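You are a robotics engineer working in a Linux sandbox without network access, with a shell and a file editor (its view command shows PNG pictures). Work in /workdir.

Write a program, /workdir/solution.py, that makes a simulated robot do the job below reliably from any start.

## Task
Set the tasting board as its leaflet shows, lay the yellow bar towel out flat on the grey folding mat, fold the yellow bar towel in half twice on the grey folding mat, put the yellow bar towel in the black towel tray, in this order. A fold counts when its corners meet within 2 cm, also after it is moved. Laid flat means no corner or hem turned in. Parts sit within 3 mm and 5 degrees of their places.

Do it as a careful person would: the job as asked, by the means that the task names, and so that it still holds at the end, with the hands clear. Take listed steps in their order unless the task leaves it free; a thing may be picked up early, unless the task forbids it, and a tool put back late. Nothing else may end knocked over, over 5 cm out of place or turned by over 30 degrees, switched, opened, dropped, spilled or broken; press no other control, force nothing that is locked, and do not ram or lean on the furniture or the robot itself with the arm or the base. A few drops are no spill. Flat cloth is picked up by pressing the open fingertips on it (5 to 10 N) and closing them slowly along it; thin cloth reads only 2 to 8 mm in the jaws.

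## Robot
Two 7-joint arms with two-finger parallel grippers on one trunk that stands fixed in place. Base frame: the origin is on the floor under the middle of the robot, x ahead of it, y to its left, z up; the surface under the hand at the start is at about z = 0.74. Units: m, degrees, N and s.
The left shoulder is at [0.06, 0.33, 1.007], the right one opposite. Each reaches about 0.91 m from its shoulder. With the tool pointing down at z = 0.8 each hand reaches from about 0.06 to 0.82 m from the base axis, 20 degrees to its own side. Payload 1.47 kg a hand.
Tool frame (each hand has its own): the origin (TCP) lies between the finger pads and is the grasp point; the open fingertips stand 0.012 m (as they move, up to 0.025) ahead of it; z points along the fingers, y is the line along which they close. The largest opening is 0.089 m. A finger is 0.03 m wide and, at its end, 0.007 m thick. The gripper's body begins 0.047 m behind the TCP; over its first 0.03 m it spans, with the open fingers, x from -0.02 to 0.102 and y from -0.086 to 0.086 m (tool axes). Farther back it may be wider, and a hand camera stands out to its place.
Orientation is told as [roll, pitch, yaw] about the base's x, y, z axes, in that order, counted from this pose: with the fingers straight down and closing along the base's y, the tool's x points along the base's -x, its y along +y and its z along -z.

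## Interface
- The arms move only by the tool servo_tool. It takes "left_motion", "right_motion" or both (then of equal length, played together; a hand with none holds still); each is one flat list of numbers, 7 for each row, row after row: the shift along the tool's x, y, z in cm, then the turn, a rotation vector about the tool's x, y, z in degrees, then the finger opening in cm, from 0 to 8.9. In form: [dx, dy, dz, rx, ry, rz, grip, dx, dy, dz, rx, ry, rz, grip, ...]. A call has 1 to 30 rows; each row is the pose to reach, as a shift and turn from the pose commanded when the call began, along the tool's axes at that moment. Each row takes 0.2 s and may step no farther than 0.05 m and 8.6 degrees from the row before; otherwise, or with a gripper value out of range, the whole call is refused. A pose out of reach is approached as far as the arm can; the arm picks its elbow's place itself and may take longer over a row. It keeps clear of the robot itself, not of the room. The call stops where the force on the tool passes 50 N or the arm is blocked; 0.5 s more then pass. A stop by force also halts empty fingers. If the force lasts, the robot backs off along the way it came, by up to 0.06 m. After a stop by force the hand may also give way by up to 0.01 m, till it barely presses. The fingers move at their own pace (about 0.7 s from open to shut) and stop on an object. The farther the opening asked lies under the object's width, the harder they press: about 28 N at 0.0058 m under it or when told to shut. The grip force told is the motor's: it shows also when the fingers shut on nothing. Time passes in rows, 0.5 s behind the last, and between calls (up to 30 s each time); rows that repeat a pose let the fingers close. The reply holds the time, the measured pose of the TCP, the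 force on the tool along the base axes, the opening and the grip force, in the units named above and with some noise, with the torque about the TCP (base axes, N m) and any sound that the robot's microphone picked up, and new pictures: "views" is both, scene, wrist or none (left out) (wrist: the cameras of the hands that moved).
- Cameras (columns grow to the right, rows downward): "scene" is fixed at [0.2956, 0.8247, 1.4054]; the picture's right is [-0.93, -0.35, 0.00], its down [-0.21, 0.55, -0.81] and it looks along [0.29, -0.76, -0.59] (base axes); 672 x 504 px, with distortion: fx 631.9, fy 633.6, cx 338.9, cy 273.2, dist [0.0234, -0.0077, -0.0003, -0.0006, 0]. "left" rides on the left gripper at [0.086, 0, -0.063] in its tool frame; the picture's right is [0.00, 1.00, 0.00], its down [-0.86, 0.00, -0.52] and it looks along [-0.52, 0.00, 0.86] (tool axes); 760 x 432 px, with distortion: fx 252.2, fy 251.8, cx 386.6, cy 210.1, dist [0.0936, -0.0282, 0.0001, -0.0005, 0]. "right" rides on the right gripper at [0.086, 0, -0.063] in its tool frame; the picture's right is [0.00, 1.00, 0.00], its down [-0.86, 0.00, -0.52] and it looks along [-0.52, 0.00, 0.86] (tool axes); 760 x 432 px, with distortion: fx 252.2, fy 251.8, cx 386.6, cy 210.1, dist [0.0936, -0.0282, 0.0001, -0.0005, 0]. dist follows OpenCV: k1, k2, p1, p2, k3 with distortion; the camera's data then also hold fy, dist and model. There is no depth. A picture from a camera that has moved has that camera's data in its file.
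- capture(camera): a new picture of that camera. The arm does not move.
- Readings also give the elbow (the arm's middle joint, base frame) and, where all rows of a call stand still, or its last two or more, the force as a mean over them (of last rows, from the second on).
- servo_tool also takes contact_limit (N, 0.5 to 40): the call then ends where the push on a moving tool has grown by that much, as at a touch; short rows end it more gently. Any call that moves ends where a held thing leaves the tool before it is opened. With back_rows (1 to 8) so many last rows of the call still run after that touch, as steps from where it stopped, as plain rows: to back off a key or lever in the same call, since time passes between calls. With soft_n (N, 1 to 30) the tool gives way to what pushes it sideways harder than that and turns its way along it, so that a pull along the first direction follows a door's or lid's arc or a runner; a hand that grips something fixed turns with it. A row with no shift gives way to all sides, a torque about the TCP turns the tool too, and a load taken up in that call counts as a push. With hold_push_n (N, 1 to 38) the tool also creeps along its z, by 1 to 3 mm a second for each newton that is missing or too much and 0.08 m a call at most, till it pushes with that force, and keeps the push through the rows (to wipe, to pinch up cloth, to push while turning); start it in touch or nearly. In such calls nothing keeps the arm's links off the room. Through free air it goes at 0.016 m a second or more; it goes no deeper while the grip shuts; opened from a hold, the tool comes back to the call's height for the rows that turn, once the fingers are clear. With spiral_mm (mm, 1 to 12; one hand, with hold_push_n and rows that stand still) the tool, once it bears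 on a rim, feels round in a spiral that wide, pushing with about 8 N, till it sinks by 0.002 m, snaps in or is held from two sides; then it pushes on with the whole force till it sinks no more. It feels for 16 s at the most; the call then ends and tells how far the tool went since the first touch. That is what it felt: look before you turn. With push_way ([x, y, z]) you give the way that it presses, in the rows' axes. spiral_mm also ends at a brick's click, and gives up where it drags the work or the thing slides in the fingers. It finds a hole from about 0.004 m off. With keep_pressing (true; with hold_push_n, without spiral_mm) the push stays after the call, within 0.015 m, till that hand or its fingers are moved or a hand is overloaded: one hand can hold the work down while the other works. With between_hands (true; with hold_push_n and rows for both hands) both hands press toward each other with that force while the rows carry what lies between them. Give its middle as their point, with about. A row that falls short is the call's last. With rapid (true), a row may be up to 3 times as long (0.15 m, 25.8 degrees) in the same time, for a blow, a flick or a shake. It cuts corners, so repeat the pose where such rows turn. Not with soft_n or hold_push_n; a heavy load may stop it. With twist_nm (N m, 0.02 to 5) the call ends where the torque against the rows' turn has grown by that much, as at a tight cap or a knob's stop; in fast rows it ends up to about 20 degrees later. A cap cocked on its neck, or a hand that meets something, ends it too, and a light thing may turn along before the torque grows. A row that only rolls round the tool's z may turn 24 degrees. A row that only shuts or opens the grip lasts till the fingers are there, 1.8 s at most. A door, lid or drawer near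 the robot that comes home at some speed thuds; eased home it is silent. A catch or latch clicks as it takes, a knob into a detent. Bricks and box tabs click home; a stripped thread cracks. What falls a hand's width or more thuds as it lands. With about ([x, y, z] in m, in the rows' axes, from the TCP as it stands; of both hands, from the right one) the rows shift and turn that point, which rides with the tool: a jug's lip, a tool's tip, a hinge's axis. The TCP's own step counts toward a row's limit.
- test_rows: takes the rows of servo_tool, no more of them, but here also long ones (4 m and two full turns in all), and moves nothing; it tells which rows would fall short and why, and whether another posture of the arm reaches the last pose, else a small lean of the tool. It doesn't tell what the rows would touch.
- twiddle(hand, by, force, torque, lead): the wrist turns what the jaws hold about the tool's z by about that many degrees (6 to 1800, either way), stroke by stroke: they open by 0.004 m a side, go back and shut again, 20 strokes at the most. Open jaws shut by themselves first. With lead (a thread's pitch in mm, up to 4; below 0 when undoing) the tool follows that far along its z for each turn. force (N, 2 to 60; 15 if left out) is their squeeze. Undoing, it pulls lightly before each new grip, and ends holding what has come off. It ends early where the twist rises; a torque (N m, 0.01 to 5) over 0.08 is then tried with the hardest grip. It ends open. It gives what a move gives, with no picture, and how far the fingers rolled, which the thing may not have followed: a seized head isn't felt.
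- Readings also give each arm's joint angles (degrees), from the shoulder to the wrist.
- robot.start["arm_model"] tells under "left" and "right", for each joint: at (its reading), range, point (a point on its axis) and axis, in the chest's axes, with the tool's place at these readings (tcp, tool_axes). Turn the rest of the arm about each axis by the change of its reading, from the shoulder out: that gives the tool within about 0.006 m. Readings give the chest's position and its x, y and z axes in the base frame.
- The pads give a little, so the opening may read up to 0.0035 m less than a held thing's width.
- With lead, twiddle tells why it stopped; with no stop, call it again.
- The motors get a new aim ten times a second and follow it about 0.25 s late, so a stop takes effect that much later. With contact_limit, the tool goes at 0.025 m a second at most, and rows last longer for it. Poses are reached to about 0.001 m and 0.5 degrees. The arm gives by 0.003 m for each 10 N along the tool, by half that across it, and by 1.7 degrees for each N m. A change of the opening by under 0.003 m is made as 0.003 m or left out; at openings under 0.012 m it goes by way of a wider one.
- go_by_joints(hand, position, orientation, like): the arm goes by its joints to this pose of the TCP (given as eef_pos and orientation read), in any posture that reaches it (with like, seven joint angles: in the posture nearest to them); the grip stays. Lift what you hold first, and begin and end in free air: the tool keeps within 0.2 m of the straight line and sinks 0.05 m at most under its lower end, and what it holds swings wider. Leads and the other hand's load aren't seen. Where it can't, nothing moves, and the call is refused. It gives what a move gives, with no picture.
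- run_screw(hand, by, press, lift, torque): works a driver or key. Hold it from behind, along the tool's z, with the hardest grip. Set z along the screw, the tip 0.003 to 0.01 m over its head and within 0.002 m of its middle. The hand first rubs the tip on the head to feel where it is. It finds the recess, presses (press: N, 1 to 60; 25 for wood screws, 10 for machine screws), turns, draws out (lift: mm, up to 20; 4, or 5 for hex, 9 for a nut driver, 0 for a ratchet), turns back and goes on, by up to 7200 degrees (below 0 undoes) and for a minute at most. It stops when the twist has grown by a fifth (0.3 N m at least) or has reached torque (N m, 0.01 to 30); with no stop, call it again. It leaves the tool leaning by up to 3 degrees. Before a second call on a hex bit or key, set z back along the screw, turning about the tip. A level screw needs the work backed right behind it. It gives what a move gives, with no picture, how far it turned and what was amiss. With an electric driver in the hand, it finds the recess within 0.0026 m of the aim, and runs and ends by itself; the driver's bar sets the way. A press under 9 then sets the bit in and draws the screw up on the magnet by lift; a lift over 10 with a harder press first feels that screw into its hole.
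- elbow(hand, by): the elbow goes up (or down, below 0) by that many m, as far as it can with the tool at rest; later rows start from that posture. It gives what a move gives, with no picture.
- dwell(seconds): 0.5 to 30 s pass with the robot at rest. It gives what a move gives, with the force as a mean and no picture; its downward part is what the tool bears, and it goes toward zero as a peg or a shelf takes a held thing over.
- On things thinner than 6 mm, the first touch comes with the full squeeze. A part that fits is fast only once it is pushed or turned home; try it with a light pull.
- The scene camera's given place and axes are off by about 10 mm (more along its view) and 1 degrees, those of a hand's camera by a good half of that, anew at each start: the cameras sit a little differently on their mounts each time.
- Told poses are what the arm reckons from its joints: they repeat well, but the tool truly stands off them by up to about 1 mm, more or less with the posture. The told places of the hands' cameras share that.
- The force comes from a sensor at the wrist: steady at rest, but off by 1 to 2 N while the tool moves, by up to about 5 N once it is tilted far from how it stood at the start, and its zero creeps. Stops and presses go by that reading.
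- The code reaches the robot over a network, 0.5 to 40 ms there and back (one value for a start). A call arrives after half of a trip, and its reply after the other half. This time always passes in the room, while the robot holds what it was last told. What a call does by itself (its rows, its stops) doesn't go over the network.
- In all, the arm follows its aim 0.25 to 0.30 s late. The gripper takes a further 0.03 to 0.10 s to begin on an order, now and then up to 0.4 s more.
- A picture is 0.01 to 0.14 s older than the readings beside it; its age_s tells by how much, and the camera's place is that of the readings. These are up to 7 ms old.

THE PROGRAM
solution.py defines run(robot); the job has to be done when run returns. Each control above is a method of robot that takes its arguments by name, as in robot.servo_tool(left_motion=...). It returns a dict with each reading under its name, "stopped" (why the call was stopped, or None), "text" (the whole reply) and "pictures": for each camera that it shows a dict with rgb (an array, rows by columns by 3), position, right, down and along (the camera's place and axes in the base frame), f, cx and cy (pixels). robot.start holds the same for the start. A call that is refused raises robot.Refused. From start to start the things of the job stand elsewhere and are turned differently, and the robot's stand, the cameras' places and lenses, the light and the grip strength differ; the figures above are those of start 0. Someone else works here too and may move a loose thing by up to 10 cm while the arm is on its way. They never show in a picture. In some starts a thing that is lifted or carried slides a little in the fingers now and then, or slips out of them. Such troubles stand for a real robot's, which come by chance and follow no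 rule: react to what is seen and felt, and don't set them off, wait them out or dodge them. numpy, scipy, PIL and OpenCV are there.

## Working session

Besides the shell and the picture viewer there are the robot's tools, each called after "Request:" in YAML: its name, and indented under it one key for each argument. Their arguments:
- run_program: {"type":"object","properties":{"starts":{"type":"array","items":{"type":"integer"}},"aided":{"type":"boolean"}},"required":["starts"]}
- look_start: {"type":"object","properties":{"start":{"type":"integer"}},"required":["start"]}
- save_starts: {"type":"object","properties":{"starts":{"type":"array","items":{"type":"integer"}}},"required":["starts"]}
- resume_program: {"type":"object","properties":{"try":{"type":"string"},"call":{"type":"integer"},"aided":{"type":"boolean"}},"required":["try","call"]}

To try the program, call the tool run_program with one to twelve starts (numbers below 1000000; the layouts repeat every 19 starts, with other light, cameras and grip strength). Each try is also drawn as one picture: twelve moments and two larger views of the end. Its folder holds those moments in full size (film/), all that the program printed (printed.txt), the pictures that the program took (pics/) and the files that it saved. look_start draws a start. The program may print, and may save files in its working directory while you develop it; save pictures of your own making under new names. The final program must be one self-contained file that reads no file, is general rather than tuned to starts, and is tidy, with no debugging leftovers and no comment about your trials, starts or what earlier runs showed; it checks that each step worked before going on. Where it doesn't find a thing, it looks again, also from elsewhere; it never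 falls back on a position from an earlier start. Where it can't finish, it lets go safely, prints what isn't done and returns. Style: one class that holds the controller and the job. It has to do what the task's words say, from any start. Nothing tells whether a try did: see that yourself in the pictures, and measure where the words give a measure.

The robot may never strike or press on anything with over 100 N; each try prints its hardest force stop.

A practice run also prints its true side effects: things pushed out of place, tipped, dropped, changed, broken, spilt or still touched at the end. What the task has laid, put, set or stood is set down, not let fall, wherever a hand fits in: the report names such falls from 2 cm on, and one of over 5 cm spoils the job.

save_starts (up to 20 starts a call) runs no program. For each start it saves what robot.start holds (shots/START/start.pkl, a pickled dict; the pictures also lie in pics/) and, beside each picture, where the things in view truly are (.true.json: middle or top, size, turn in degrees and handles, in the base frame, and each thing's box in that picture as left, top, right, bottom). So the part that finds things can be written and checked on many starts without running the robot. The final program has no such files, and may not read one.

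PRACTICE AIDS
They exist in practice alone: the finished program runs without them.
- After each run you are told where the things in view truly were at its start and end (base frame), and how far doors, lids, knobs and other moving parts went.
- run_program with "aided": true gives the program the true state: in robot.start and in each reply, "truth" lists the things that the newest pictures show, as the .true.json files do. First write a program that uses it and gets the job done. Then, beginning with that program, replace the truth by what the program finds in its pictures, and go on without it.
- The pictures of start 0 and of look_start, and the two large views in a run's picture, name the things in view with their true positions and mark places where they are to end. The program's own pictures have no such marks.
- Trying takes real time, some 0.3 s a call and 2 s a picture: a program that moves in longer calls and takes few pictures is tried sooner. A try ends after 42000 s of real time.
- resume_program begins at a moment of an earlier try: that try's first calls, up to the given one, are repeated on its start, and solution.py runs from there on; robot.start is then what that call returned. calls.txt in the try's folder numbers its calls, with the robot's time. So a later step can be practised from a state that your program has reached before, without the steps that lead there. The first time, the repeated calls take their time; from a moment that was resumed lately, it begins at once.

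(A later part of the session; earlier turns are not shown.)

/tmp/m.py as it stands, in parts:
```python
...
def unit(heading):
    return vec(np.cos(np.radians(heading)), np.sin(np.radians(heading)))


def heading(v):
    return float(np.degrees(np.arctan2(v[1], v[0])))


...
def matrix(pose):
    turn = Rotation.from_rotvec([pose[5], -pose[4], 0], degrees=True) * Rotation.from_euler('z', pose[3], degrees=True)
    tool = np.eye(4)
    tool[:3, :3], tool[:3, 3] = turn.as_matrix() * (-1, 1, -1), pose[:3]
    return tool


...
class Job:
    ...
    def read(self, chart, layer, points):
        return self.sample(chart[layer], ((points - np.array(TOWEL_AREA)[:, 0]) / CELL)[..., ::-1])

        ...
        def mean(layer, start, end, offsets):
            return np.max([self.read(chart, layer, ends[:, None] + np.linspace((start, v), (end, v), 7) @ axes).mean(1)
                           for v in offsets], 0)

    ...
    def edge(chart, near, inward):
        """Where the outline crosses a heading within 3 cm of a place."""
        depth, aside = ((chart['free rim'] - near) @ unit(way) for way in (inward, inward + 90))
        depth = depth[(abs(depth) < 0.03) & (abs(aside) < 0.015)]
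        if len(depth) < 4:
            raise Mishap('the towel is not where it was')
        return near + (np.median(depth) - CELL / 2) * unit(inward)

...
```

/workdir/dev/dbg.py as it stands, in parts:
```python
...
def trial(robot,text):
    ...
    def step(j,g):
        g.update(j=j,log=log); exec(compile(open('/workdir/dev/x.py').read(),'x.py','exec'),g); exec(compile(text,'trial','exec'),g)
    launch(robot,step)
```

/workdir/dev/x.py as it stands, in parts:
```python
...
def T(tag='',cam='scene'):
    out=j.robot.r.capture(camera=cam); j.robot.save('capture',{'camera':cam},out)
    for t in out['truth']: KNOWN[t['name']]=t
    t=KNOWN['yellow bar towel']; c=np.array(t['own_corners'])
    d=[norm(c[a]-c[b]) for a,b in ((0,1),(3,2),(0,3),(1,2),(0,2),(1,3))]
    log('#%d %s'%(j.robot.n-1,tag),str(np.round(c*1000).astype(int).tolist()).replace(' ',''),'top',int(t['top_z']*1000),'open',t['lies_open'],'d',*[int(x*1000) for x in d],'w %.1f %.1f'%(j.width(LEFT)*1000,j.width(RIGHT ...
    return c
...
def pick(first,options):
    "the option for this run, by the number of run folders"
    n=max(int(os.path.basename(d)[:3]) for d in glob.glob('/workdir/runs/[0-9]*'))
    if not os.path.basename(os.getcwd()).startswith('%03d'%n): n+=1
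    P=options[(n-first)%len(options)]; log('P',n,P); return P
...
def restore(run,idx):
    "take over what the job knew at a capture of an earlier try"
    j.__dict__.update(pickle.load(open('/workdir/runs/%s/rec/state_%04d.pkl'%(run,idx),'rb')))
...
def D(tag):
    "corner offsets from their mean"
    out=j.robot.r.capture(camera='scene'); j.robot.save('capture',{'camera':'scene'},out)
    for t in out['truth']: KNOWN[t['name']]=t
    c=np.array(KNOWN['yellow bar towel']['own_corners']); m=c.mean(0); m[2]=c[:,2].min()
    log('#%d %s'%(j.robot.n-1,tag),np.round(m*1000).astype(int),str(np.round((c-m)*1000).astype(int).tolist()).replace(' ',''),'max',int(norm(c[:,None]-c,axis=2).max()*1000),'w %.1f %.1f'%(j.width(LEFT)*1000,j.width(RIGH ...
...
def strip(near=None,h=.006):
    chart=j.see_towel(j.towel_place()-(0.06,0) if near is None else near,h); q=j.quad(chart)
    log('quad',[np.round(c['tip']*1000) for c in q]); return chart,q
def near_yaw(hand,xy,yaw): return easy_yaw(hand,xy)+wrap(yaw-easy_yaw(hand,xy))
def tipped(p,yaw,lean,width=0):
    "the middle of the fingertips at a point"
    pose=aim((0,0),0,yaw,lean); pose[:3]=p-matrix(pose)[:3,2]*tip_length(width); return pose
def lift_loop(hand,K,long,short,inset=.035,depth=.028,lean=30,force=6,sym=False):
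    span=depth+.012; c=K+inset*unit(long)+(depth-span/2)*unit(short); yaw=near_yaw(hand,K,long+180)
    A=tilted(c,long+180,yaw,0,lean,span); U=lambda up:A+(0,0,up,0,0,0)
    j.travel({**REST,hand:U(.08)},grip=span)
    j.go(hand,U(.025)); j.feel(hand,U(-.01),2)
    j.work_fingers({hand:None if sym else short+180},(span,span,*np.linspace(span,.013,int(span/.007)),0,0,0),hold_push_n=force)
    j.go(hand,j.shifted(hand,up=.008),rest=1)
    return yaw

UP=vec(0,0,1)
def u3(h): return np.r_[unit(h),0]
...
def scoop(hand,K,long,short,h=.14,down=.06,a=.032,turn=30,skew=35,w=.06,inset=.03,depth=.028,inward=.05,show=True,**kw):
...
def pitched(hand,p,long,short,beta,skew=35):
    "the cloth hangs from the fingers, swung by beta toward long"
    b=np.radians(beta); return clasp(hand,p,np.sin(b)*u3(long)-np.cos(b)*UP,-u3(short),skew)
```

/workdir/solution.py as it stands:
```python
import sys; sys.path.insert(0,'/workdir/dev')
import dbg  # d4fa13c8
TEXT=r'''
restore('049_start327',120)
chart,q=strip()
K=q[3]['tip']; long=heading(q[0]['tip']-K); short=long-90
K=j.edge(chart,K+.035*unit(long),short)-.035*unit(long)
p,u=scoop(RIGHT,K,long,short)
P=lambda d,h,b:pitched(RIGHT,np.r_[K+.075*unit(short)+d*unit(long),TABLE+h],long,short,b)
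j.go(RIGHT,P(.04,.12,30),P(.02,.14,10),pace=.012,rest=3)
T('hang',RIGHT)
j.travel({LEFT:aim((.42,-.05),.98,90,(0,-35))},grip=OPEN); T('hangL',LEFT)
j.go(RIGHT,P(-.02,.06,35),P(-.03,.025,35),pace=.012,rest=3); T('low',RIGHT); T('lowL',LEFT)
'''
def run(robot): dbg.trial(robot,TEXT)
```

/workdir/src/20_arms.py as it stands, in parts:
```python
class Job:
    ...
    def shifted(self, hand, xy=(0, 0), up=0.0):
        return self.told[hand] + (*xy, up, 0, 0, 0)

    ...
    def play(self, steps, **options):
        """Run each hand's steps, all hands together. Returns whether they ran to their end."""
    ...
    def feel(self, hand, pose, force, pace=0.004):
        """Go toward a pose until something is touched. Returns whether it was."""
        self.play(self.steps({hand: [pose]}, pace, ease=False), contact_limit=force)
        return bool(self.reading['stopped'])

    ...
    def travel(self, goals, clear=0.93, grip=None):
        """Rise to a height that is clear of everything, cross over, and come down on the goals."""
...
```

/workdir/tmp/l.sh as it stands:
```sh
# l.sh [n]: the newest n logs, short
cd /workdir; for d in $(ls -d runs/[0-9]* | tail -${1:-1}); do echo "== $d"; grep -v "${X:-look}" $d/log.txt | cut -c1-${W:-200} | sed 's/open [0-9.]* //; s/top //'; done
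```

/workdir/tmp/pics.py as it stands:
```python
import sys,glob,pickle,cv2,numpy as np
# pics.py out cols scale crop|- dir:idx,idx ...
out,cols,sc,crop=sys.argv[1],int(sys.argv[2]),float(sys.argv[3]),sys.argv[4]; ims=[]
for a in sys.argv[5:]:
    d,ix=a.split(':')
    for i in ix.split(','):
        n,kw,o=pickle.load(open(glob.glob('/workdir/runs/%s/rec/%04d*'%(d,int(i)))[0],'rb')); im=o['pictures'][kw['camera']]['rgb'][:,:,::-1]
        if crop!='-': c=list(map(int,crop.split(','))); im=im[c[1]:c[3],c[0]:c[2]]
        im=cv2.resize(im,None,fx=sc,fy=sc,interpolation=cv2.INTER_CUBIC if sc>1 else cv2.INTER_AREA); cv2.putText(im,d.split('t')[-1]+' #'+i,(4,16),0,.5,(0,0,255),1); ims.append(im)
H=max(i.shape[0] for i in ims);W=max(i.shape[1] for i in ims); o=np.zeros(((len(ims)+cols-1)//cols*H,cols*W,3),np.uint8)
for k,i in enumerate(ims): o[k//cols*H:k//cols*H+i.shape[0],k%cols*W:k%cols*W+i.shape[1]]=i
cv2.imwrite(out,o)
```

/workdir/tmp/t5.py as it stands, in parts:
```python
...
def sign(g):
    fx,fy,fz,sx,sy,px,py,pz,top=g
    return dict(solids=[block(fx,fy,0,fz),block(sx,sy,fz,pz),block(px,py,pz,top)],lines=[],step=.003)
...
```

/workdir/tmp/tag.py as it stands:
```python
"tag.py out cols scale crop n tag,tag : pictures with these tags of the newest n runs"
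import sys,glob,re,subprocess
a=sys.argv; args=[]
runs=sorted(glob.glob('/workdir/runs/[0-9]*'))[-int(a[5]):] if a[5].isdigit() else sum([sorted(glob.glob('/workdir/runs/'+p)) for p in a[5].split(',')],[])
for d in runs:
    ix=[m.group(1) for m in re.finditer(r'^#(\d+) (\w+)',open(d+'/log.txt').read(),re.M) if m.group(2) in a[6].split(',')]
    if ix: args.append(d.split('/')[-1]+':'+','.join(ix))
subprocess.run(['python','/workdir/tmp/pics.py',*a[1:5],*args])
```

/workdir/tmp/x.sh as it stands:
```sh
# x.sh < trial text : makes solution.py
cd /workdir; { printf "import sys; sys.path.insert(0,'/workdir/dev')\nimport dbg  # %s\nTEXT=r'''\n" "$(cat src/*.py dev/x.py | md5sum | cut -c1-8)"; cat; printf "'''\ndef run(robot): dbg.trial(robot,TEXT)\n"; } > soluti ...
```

View /tmp/a.png

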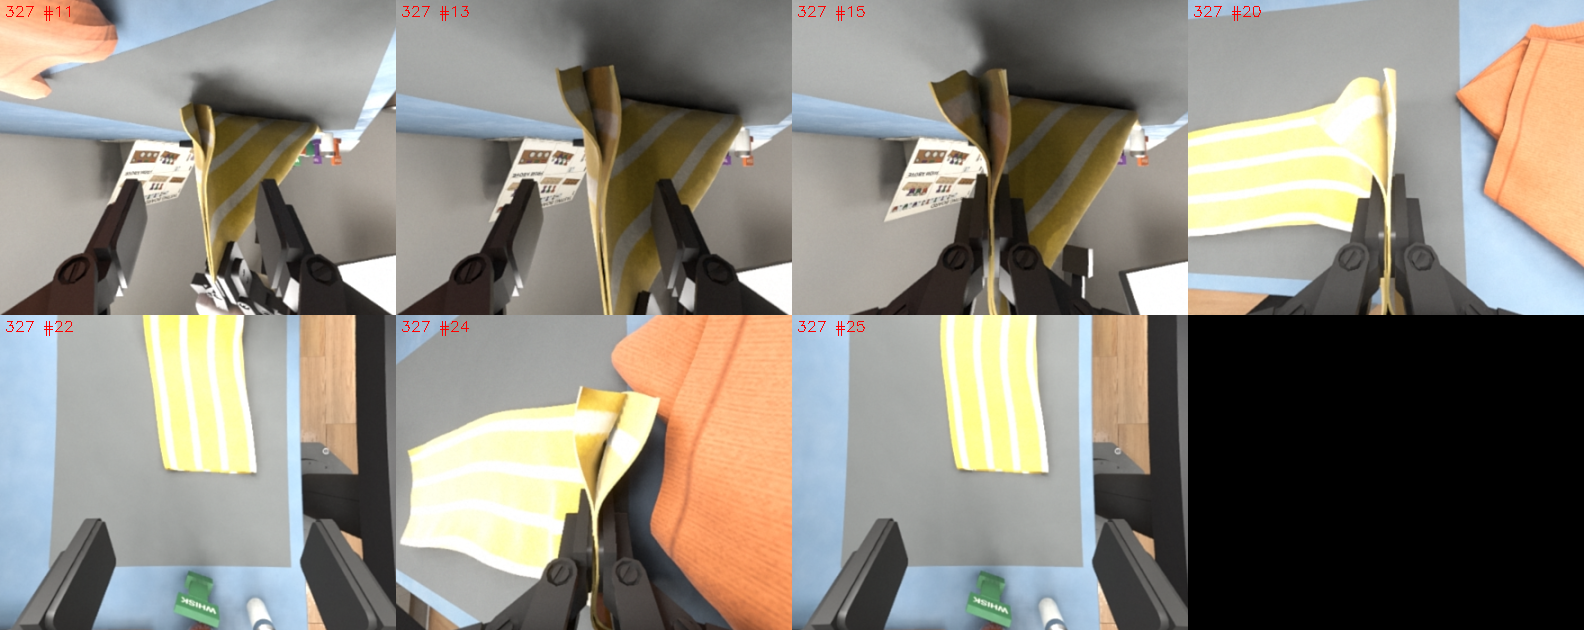

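```bash
cd /workdir; cat >> dev/x.py <<'E'
def flip(hand,K,long,short,a=.042,b=.075,beta=30,drag=.14,cam=True):
    L,S=u3(long),u3(short); O=np.r_[K,TABLE]+b*S
    P=lambda d,h,be:pitched(hand,O+d*L+h*UP,long,short,be)
    j.go(hand,P(.05,.12,30),P(.02,.16,20),P(.155-drag,.19,20),pace=.015,rest=2)
    c=T('dragged'); F=c[np.argsort(c[:,2])[:2],:2].mean(0); f=(F-K)@unit(long); O=O+((F-K)@unit(short)-.133)*S
    j.go(hand,P(f-.21,.18,0),P(f-.15,.13,0),P(f-.10,.08,-10),P(f-a-.02,.04,-beta),pace=.015,rest=2)
    T('over',hand)
    j.go(hand,P(f-a+.002,.02,-beta),pace=.008,rest=2)
    T('laid',hand)
    n=j.told[hand]; y=matrix(n)[:3,1]; y=y*np.sign(y@L)
    j.play({hand:[(n+(*(-y*k/2+L*s),0,0,0),k) for k,s in ((0,0),(.013,.01),(.02,.02),(.02,.03),(.02,.04),(.02,.05))]})
    j.go(hand,j.shifted(hand,.02*L[:2],.08),pace=.015)
    T('free',hand); D('fold2')
E
sh tmp/x.sh <<'E'
restore('049_start327',120)
chart,q=strip()
K=q[3]['tip']; long=heading(q[0]['tip']-K); short=long-90
K=j.edge(chart,K+.035*unit(long),short)-.035*unit(long)
p,u=scoop(RIGHT,K,long,short,a=.026)
flip(RIGHT,K,long,short,a=.036)
j.travel({RIGHT:aim((.36,-.22),.93,-180,(25,0))},grip=OPEN); T('top',RIGHT)
E
```

```text
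(no output)
```

Request:
resume_program:
  try: "049_start327"
  call: 120
  aided: true

```text
start 327: the program ran to its end; ended at 327 s after 30 calls; force stops 0; side effects: none; picture: runs/074_start327/film.png
truly, at the start (base frame, m): tasting board middle [0.545, 0.254, 0.752], turned -91.0 degrees; orange tasting cup middle [0.428, 0.137, 0.766], turned 104.0 degrees; orange name sign middle [0.337, 0.277, 0.78], turned -70.0 degrees; green tasting cup middle [0.415, 0.376, 0.766], turned -69.0 degrees; green name sign middle [0.43, 0.064, 0.78], turned -18.0 degrees; purple tasting cup middle [0.448, 0.215, 0.766], turned 86.0 degrees; purple name sign middle [0.389, 0.293, 0.78], turned 67.0 degrees; cocoa shaker middle [0.351, 0.099, 0.769], turned -8.0 degrees; yellow bar towel middle [0.739, -0.107, 0.744], its own corners [[0.697, 0.081, 0.741], [0.761, -0.061, 0.743], [0.754, -0.193, 0.744], [0.694, 0.014, 0.742]], 44% lying open; grey folding mat top [0.47, -0.2, 0.74], turned 90.0 degrees; black towel tray inside top [0.72, 0.255, 0.744], turned 90.0 degrees; black towel tray middle [0.72, 0.255, 0.752], turned -90.0 degrees
truly, at the end (base frame, m): tasting board middle [0.545, 0.254, 0.752], turned -91.0 degrees; orange tasting cup middle [0.428, 0.137, 0.766], turned 104.0 degrees; green name sign middle [0.43, 0.064, 0.78], turned -18.0 degrees; purple tasting cup middle [0.448, 0.215, 0.766], turned 86.0 degrees; cocoa shaker middle [0.351, 0.099, 0.769], turned -8.0 degrees; yellow bar towel middle [0.433, -0.224, 0.745], its own corners [[0.491, -0.125, 0.75], [0.491, -0.126, 0.749], [0.489, -0.126, 0.746], [0.489, -0.124, 0.741]], 27% lying open; grey folding mat top [0.47, -0.2, 0.74], turned 90.0 degrees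; black towel tray inside top [0.72, 0.255, 0.744], turned 90.0 degrees; orange t-shirt middle [0.46, -0.605, 0.749], its own corners (two of the hem, then the upper outer ends) [[0.488, -0.589, 0.748], [0.566, -0.511, 0.755], [0.54, -0.829, 0.741], [0.561, -0.538, 0.748]], the middle of its top edge [0.584, -0.574, 0.742], 46% lying open
```

```bash
cd /workdir; sh tmp/l.sh 1; python tmp/tag.py /tmp/a.png 3 1 160,20,600,400 1 shut,dragged,over,laid,free,top
```

```text
== runs/074_start327
quad [array([349.,   7.]), array([479.,  -5.]), array([ 481., -415.]), array([ 346., -408.])]
#8 pinched [[484,-413,744],[490,-409,753],[476,-11,752],[477,-8,742]] 766 d 11 10 405 398 402 401 w 2.8 39.1
#11 flap [[394,-400,766],[416,-404,765],[478,-19,752],[479,-17,742]] 896 d 22 10 393 390 390 392 w 2.8 60.5
#13 astride [[394,-400,766],[416,-404,765],[478,-19,752],[479,-17,742]] 896 d 22 10 393 390 390 392 w 2.8 60.5
#15 shut [[396,-401,769],[419,-404,766],[476,-25,752],[477,-23,741]] 896 d 23 11 387 383 384 386 w 2.8 2.5
#20 dragged [[468,-434,956],[481,-404,957],[487,-132,752],[488,-130,741]] 963 d 32 11 372 340 364 348 w 29.5 2.5
#22 over [[484,-163,814],[474,-154,776],[487,-132,752],[488,-130,741]] 816 d 40 11 80 35 69 44 w 29.5 2.5
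#24 laid [[484,-138,793],[475,-131,759],[487,-128,751],[488,-125,741]] 796 d 35 10 53 14 43 23 w 29.5 2.5
#27 free [[491,-125,750],[491,-126,749],[489,-126,746],[489,-124,741]] 763 d 1 5 9 3 4 8 w 29.5 20.5
#28 fold2 [ 490 -125  741] [[1,0,9],[1,-1,8],[-1,-1,5],[-1,1,0]] max 9 w 29.5 20.5
#30 [[491,-125,750],[491,-126,749],[489,-126,746],[489,-124,741]] top 763 d 1 5 9 3 4 8 w 29.5 88.7
```

View /tmp/a.png

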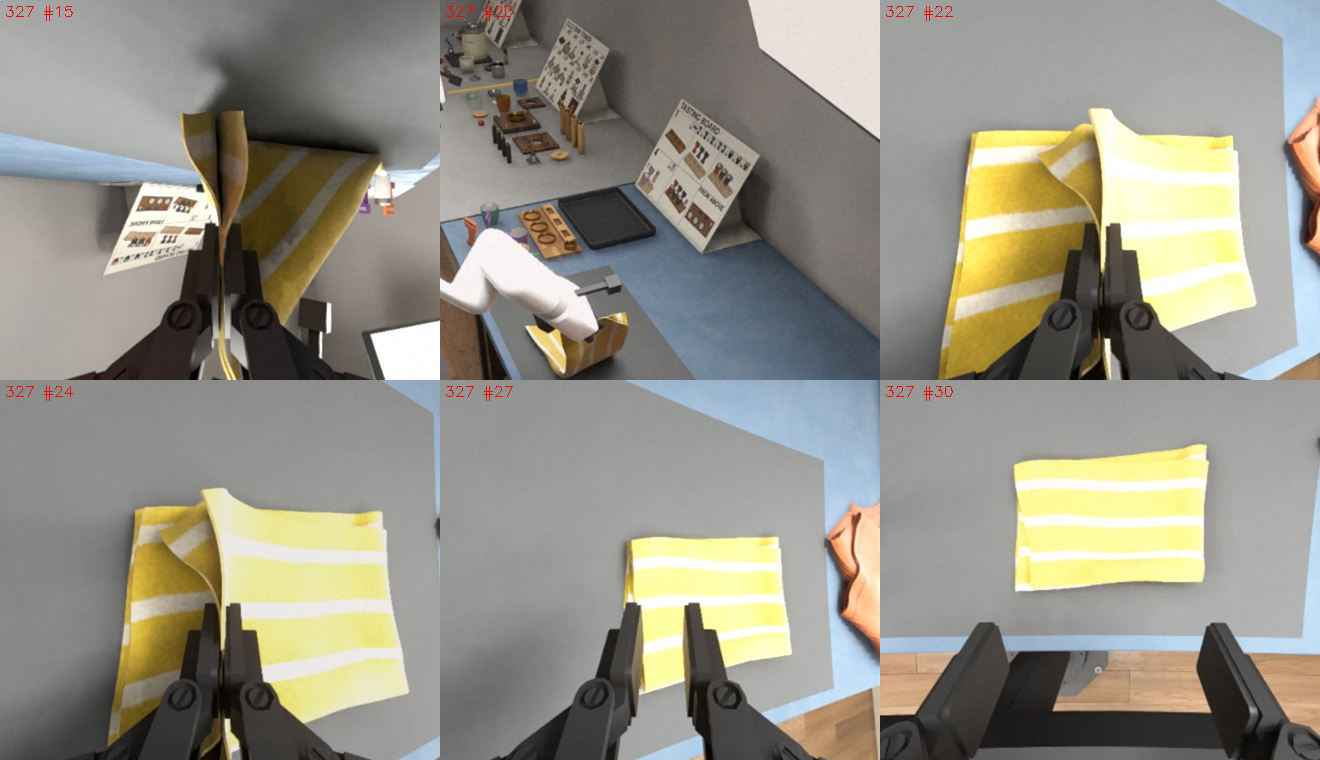

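```bash
cd /workdir; tail -3 runs/074_start327/calls.txt | cut -c1-150; head -3 runs/074_start327/calls.txt | cut -c1-150
sh tmp/x.sh <<'E'
restore('074_start327',30)
chart,q=strip(vec(.43,-.22),.01)
K=q[0]['tip']; long=heading(q[3]['tip']-K); short=long+90
K=j.edge(chart,K+.035*unit(long),short)-.035*unit(long); log('K',K,long)
p,u=scoop(LEFT,K,long,short,a=.026,depth=.032,lean=20)
D('held')
O=np.r_[K,TABLE]+.075*u3(short); P=lambda d,h,be:pitched(LEFT,O+d*u3(long)+h*UP,long,short,be)
j.go(LEFT,P(.05,.13,25),P(.08,.2,5),P(.08,.24,0),pace=.015,rest=3); T('hang',LEFT); D('hangS')
j.go(LEFT,P(.17,.19,5),P(.12,.14,10),P(.02,.05,25),P(-.01,.025,25),pace=.015,rest=2); T('laid',LEFT)
unclasp(LEFT,-u3(long)); T('free',LEFT); D('end')
E
python - <<'E'
s=open('/workdir/dev/x.py').read()
i=s.index("    n=j.told[hand]; y=matrix")
s=s[:i]+'''    unclasp(hand,L); T('free',hand); D('fold2')
def unclasp(hand,L):
    n=j.told[hand]; y=matrix(n)[:3,1]; y=y*np.sign(y@L)
    j.play({hand:[(n+(*(-y*k/2+L*s),0,0,0),k) for k,s in ((0,0),(.013,.01),(.02,.02),(.02,.03),(.02,.04),(.02,.05))]})
    j.go(hand,j.shifted(hand,.02*L[:2],.08),pace=.015)
'''
open('/workdir/dev/x.py','w').write(s)
E
```

```text
148 323.8 s capture
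149 327.2 s servo_tool
150 327.2 s capture
1 6.8 s servo_tool
2 7.5 s servo_tool
3 11.3 s servo_tool
```

Request:
resume_program:
  try: "074_start327"
  call: 150
  aided: true

```text
start 327: the program ran to its end; ended at 398 s after 28 calls; force stops 0; side effects: none; picture: runs/075_start327/film.png
truly, at the start (base frame, m): tasting board middle [0.545, 0.254, 0.752], turned -91.0 degrees; orange tasting cup middle [0.428, 0.137, 0.766], turned 104.0 degrees; orange name sign middle [0.337, 0.277, 0.78], turned -70.0 degrees; green tasting cup middle [0.415, 0.376, 0.766], turned -69.0 degrees; green name sign middle [0.43, 0.064, 0.78], turned -18.0 degrees; purple tasting cup middle [0.448, 0.215, 0.766], turned 86.0 degrees; purple name sign middle [0.389, 0.293, 0.78], turned 67.0 degrees; cocoa shaker middle [0.351, 0.099, 0.769], turned -8.0 degrees; yellow bar towel middle [0.739, -0.107, 0.744], its own corners [[0.697, 0.081, 0.741], [0.761, -0.061, 0.743], [0.754, -0.193, 0.744], [0.694, 0.014, 0.742]], 44% lying open; grey folding mat top [0.47, -0.2, 0.74], turned 90.0 degrees; black towel tray inside top [0.72, 0.255, 0.744], turned 90.0 degrees; black towel tray middle [0.72, 0.255, 0.752], turned -90.0 degrees
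truly, at the end (base frame, m): tasting board middle [0.545, 0.254, 0.752], turned -91.0 degrees; orange tasting cup middle [0.428, 0.137, 0.766], turned 104.0 degrees; orange name sign middle [0.337, 0.277, 0.78], turned -70.0 degrees; green name sign middle [0.43, 0.064, 0.78], turned -18.0 degrees; cocoa shaker middle [0.351, 0.099, 0.769], turned -8.0 degrees; yellow bar towel middle [0.439, -0.161, 0.746], its own corners [[0.46, -0.06, 0.748], [0.463, -0.056, 0.748], [0.465, -0.049, 0.747], [0.483, -0.044, 0.745]], 29% lying open; grey folding mat top [0.47, -0.2, 0.74], turned 90.0 degrees; black towel tray inside top [0.72, 0.255, 0.744], turned 90.0 degrees; orange t-shirt middle [0.46, -0.605, 0.749], its own corners (two of the hem, then the upper outer ends) [[0.488, -0.589, 0.748], [0.566, -0.511, 0.755], [0.54, -0.829, 0.741], [0.561, -0.538, 0.748]], the middle of its top edge [0.584, -0.574, 0.742], 46% lying open; black towel tray middle [0.72, 0.255, 0.752], turned -90.0 degrees
```

```bash
cd /workdir; sh tmp/l.sh 1; python tmp/tag.py /tmp/a.png 4 .9 160,20,600,400 1 pinched,flap,astride,shut,hang,hangS,laid,free
```

```text
== runs/075_start327
quad [array([ 357., -119.]), array([ 493., -125.]), array([ 511., -323.]), array([ 371., -327.])]
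K [ 0.357 -0.119] -86.053
#8 pinched [[491,-125,750],[491,-126,749],[489,-126,745],[489,-124,741]] 777 d 1 4 9 4 5 8 w 44.0 4.0
#11 flap [[433,-117,790],[430,-115,787],[428,-112,790],[404,-132,763]] 902 d 4 41 42 4 7 39 w 60.1 4.0
#13 astride [[433,-117,789],[430,-115,787],[428,-112,790],[404,-131,763]] 902 d 4 40 41 4 7 38 w 60.1 4.0
#15 shut [[416,-126,788],[415,-124,784],[408,-124,787],[400,-125,770]] 902 d 4 18 24 7 8 20 w 4.3 4.3
#19 held [ 411 -124  770] [[6,-2,17],[5,1,14],[-2,1,17],[-10,0,0]] max 23 w 4.0 30.4
#21 hang [[470,-198,1013],[473,-197,1015],[471,-192,1019],[459,-149,1003]] 1018 d 3 47 51 6 8 51 w 4.0 30.4
#22 hangS [ 468 -184 1003] [[2,-13,10],[5,-13,12],[3,-8,16],[-9,35,0]] max 51 w 4.0 30.4
#24 laid [[461,-93,798],[465,-91,799],[463,-84,801],[469,-58,782]] 801 d 4 32 39 7 9 37 w 4.0 30.4
#27 free [[460,-60,748],[463,-56,748],[465,-49,747],[483,-44,745]] 765 d 4 18 28 7 12 23 w 19.5 30.4
#28 end [468 -52 745] [[-8,-8,3],[-5,-4,3],[-3,3,2],[15,8,0]] max 28 w 19.5 30.4
```

View /tmp/a.png

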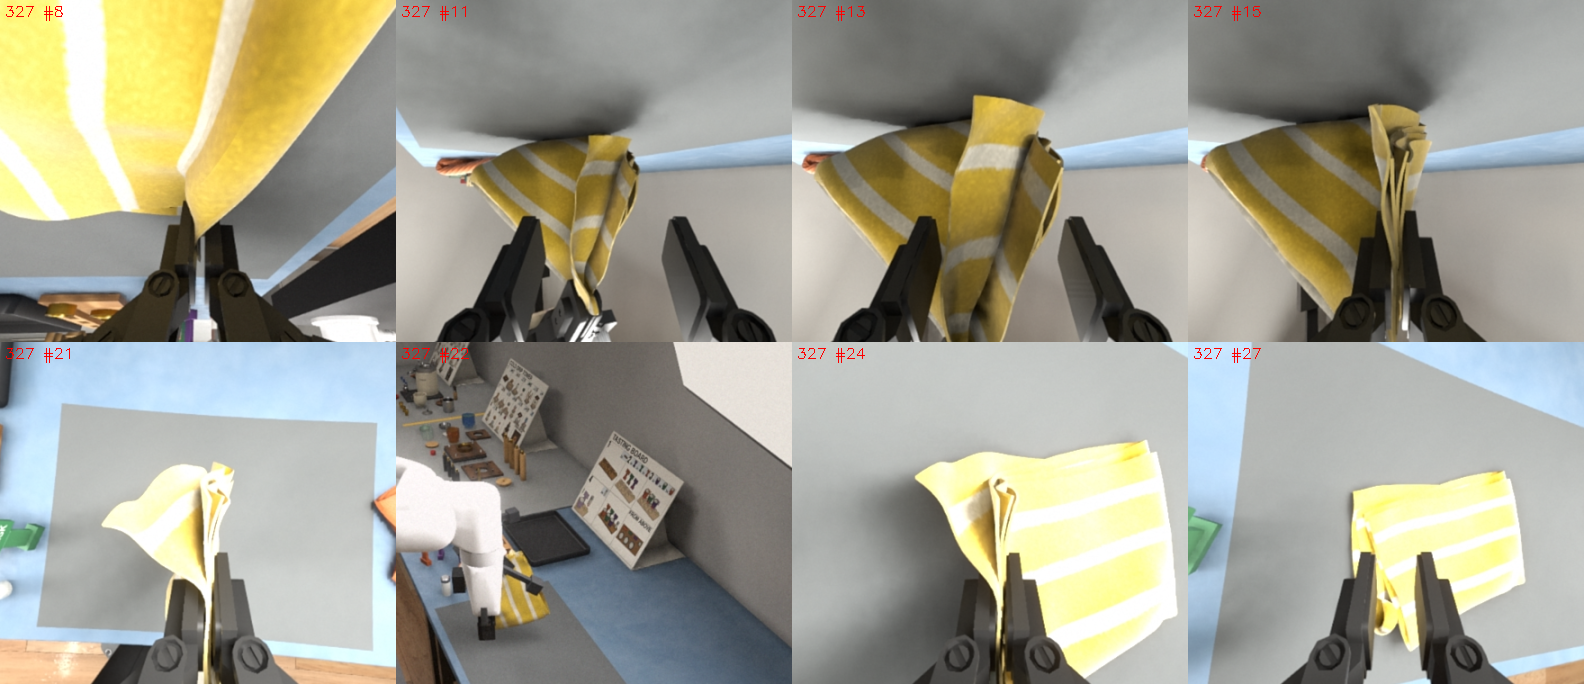

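```bash
cd /workdir; python - <<'E'
s=open('dev/x.py').read()
i=s.index("def lift_loop"); k=s.index("UP=vec(0,0,1)")
s=s[:i]+'''def lift_loop(hand,K,long,short,inset=.035,depth=.028,lean=30,force=6,thick=.0):
    span=depth+.012; yaw=near_yaw(hand,K,long+180); t=np.radians(lean)
    pin=np.r_[K+(inset-.015*np.cos(t))*unit(long)+depth*unit(short),TABLE+.015*np.sin(t)+thick]
    def A(w,up=0):
        roll=np.degrees(np.arcsin(thick/(max(w,.013)+.007)))
        pose=tipped(pin+(0,0,up),yaw,-lean*unit(long)+roll*unit(short),w); y=matrix(pose)[:3,1]
        pose[:3]-=y*np.sign(y[:2]@unit(short))*w/2; return pose
    j.travel({**REST,hand:A(span,.08)},grip=span)
    j.go(hand,A(span,.025)); j.feel(hand,A(span,-.02),2); up=j.told[hand][2]-A(span)[2]; log('  touch',up*1000)
    j.play({hand:[(A(w,up),w) for w in (span,span,*np.linspace(span,.013,int(span/.006)),0,0,0)]},hold_push_n=force)
    j.go(hand,j.shifted(hand,up=.008),rest=1)
    return yaw
'''+s[k:]
open('dev/x.py','w').write(s)
E
sh tmp/x.sh <<'E'
restore('074_start327',30)
V=pick(76,[dict(depth=.032,thick=.006),dict(depth=.05,thick=.006,down=.045),dict(depth=.034,thick=.009,lean=0)])
K=vec(.357,-.119); long=-86.05; short=long+90
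p,u=scoop(LEFT,K,long,short,**{**dict(a=.026,lean=20),**V})
D('held')
O=np.r_[K,TABLE]+.075*u3(short); P=lambda d,h,be:pitched(LEFT,O+d*u3(long)+h*UP,long,short,be)
j.go(LEFT,P(.05,.13,25),P(.08,.2,5),P(.08,.24,0),pace=.015,rest=3); D('hangS')
j.go(LEFT,P(.17,.19,5),P(.12,.14,10),P(.02,.05,25),P(-.01,.025,25),pace=.015,rest=2)
unclasp(LEFT,-u3(long)); T('free',LEFT); D('end')
E
```

```text
(no output)
```

Request:
resume_program:
  try: "074_start327"
  call: 150
  aided: true

```text
start 327: the program ran to its end; ended at 391 s after 24 calls; force stops 0; side effects: none; picture: runs/076_start327/film.png
truly, at the start (base frame, m): tasting board middle [0.545, 0.254, 0.752], turned -91.0 degrees; orange tasting cup middle [0.428, 0.137, 0.766], turned 104.0 degrees; orange name sign middle [0.337, 0.277, 0.78], turned -70.0 degrees; green tasting cup middle [0.415, 0.376, 0.766], turned -69.0 degrees; green name sign middle [0.43, 0.064, 0.78], turned -18.0 degrees; purple tasting cup middle [0.448, 0.215, 0.766], turned 86.0 degrees; purple name sign middle [0.389, 0.293, 0.78], turned 67.0 degrees; cocoa shaker middle [0.351, 0.099, 0.769], turned -8.0 degrees; yellow bar towel middle [0.739, -0.107, 0.744], its own corners [[0.697, 0.081, 0.741], [0.761, -0.061, 0.743], [0.754, -0.193, 0.744], [0.694, 0.014, 0.742]], 44% lying open; grey folding mat top [0.47, -0.2, 0.74], turned 90.0 degrees; black towel tray inside top [0.72, 0.255, 0.744], turned 90.0 degrees; black towel tray middle [0.72, 0.255, 0.752], turned -90.0 degrees
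truly, at the end (base frame, m): tasting board middle [0.545, 0.254, 0.752], turned -91.0 degrees; orange tasting cup middle [0.428, 0.137, 0.766], turned 104.0 degrees; orange name sign middle [0.337, 0.277, 0.78], turned -70.0 degrees; green name sign middle [0.43, 0.064, 0.78], turned -18.0 degrees; cocoa shaker middle [0.351, 0.099, 0.769], turned -8.0 degrees; yellow bar towel middle [0.449, -0.164, 0.745], its own corners [[0.478, -0.06, 0.749], [0.486, -0.059, 0.749], [0.485, -0.056, 0.748], [0.49, -0.052, 0.741]], 28% lying open; grey folding mat top [0.47, -0.2, 0.74], turned 90.0 degrees; black towel tray inside top [0.72, 0.255, 0.744], turned 90.0 degrees; orange t-shirt middle [0.46, -0.605, 0.749], its own corners (two of the hem, then the upper outer ends) [[0.488, -0.589, 0.748], [0.566, -0.511, 0.755], [0.54, -0.829, 0.741], [0.561, -0.538, 0.748]], the middle of its top edge [0.584, -0.574, 0.742], 46% lying open; black towel tray middle [0.72, 0.255, 0.752], turned -90.0 degrees
```

Request:
resume_program:
  try: "074_start327"
  call: 150
  aided: true

```text
start 327: the program ran to its end; ended at 392 s after 24 calls; force stops 0; side effects: none; picture: runs/077_start327/film.png
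truly, at the start (base frame, m): tasting board middle [0.545, 0.254, 0.752], turned -91.0 degrees; orange tasting cup middle [0.428, 0.137, 0.766], turned 104.0 degrees; orange name sign middle [0.337, 0.277, 0.78], turned -70.0 degrees; green tasting cup middle [0.415, 0.376, 0.766], turned -69.0 degrees; green name sign middle [0.43, 0.064, 0.78], turned -18.0 degrees; purple tasting cup middle [0.448, 0.215, 0.766], turned 86.0 degrees; purple name sign middle [0.389, 0.293, 0.78], turned 67.0 degrees; cocoa shaker middle [0.351, 0.099, 0.769], turned -8.0 degrees; yellow bar towel middle [0.739, -0.107, 0.744], its own corners [[0.697, 0.081, 0.741], [0.761, -0.061, 0.743], [0.754, -0.193, 0.744], [0.694, 0.014, 0.742]], 44% lying open; grey folding mat top [0.47, -0.2, 0.74], turned 90.0 degrees; black towel tray inside top [0.72, 0.255, 0.744], turned 90.0 degrees; black towel tray middle [0.72, 0.255, 0.752], turned -90.0 degrees
truly, at the end (base frame, m): tasting board middle [0.545, 0.254, 0.752], turned -91.0 degrees; orange tasting cup middle [0.428, 0.137, 0.766], turned 104.0 degrees; orange name sign middle [0.337, 0.277, 0.78], turned -70.0 degrees; green name sign middle [0.43, 0.064, 0.78], turned -18.0 degrees; cocoa shaker middle [0.351, 0.099, 0.769], turned -8.0 degrees; yellow bar towel middle [0.437, -0.175, 0.748], its own corners [[0.46, -0.071, 0.748], [0.467, -0.074, 0.749], [0.468, -0.067, 0.749], [0.47, -0.058, 0.743]], 26% lying open; grey folding mat top [0.47, -0.2, 0.74], turned 90.0 degrees; black towel tray inside top [0.72, 0.255, 0.744], turned 90.0 degrees; orange t-shirt middle [0.46, -0.605, 0.749], its own corners (two of the hem, then the upper outer ends) [[0.488, -0.589, 0.748], [0.566, -0.511, 0.755], [0.54, -0.829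, 0.741], [0.561, -0.538, 0.748]], the middle of its top edge [0.584, -0.574, 0.742], 46% lying open; black towel tray middle [0.72, 0.255, 0.752], turned -90.0 degrees
```

Request:
resume_program:
  try: "074_start327"
  call: 150
  aided: true

```text
start 327: the program ran to its end; ended at 386 s after 24 calls; force stops 0; side effects: none; picture: runs/078_start327/film.png
truly, at the start (base frame, m): tasting board middle [0.545, 0.254, 0.752], turned -91.0 degrees; orange tasting cup middle [0.428, 0.137, 0.766], turned 104.0 degrees; orange name sign middle [0.337, 0.277, 0.78], turned -70.0 degrees; green tasting cup middle [0.415, 0.376, 0.766], turned -69.0 degrees; green name sign middle [0.43, 0.064, 0.78], turned -18.0 degrees; purple tasting cup middle [0.448, 0.215, 0.766], turned 86.0 degrees; purple name sign middle [0.389, 0.293, 0.78], turned 67.0 degrees; cocoa shaker middle [0.351, 0.099, 0.769], turned -8.0 degrees; yellow bar towel middle [0.739, -0.107, 0.744], its own corners [[0.697, 0.081, 0.741], [0.761, -0.061, 0.743], [0.754, -0.193, 0.744], [0.694, 0.014, 0.742]], 44% lying open; grey folding mat top [0.47, -0.2, 0.74], turned 90.0 degrees; black towel tray inside top [0.72, 0.255, 0.744], turned 90.0 degrees; black towel tray middle [0.72, 0.255, 0.752], turned -90.0 degrees
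truly, at the end (base frame, m): tasting board middle [0.545, 0.254, 0.752], turned -91.0 degrees; orange tasting cup middle [0.428, 0.137, 0.766], turned 104.0 degrees; orange name sign middle [0.337, 0.277, 0.78], turned -70.0 degrees; green name sign middle [0.43, 0.064, 0.78], turned -18.0 degrees; cocoa shaker middle [0.351, 0.099, 0.769], turned -8.0 degrees; yellow bar towel middle [0.46, -0.132, 0.749], its own corners [[0.463, -0.035, 0.752], [0.469, -0.028, 0.747], [0.468, -0.02, 0.748], [0.475, -0.015, 0.742]], 25% lying open; grey folding mat top [0.47, -0.2, 0.74], turned 90.0 degrees; black towel tray inside top [0.72, 0.255, 0.744], turned 90.0 degrees; orange t-shirt middle [0.46, -0.605, 0.749], its own corners (two of the hem, then the upper outer ends) [[0.488, -0.589, 0.748], [0.566, -0.511, 0.755], [0.54, -0.829, 0.741], [0.561, -0.538, 0.748]], the middle of its top edge [0.584, -0.574, 0.742], 46% lying open; black towel tray middle [0.72, 0.255, 0.752], turned -90.0 degrees
```

```bash
cd /workdir; X='astride\|free\|shut' sh tmp/l.sh 3; python tmp/tag.py /tmp/a.png 4 .8 160,20,600,400 3 pinched,astride,shut,free
```

```text
== runs/076_start327
P 76 {'depth': 0.032, 'thick': 0.006}
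  touch -1.458
#6 pinched [[508,-133,749],[510,-135,749],[508,-135,745],[509,-133,741]] 767 d 2 4 8 4 4 8 w 43.7 4.0
#9 flap [[437,-115,774],[425,-124,763],[421,-121,764],[413,-122,760]] 893 d 18 9 28 5 19 12 w 59.5 4.0
#17 held [ 412 -128  762] [[6,2,8],[3,-2,0],[-1,1,2],[-7,-1,0]] max 15 w 4.0 30.1
#19 hangS [ 483 -178  994] [[3,-16,15],[13,-12,12],[9,-5,16],[-24,33,0]] max 59 w 4.0 30.1
#24 end [485 -57 741] [[-7,-3,8],[1,-2,8],[0,1,7],[5,5,0]] max 16 w 19.5 30.1
== runs/077_start327
P 77 {'depth': 0.05, 'thick': 0.006, 'down': 0.045}
  touch -1.083
#6 pinched [[495,-124,750],[496,-125,749],[493,-126,745],[494,-124,741]] 783 d 1 4 9 5 5 8 w 61.7 10.5
#9 flap [[438,-125,805],[427,-134,797],[426,-131,798],[401,-132,795]] 904 d 16 25 38 3 15 26 w 61.7 9.9
#17 held [ 420 -136  797] [[2,0,5],[7,-2,0],[0,0,1],[-10,2,0]] max 17 w 4.3 29.5
#19 hangS [ 473 -193  994] [[-5,-3,7],[1,-5,0],[2,0,9],[4,8,11]] max 17 w 4.3 29.5
#24 end [466 -68 743] [[-6,-3,5],[1,-6,6],[2,1,6],[4,10,0]] max 17 w 20.5 29.5
== runs/078_start327
P 78 {'depth': 0.034, 'thick': 0.009, 'lean': 0}
  touch -1.368
#4 !! ['right hand out of reach, approached as far as the arm can: row 8 (row 8: joint 7 at its end (1 is at the shoulder); short by 0.001 m and 3.0 degrees)']
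#6 pinched [[496,-128,750],[498,-130,749],[495,-130,746],[496,-128,741]] 770 d 3 5 9 4 4 8 w 45.6 3.7
#9 flap [[459,-96,794],[450,-95,786],[448,-93,787],[434,-94,779]] 900 d 12 16 29 3 13 17 w 59.5 3.7
#17 held [ 448 -139  781] [[7,-40,9],[18,-6,21],[11,0,20],[-37,46,0]] max 97 w 5.3 29.5
#19 hangS [ 448 -202  946] [[18,5,0],[3,-26,24],[4,-24,32],[-24,44,38]] max 76 w 4.7 29.5
#24 end [469 -24 742] [[-6,-11,10],[0,-3,5],[-1,5,6],[6,10,0]] max 25 w 19.5 29.5
```

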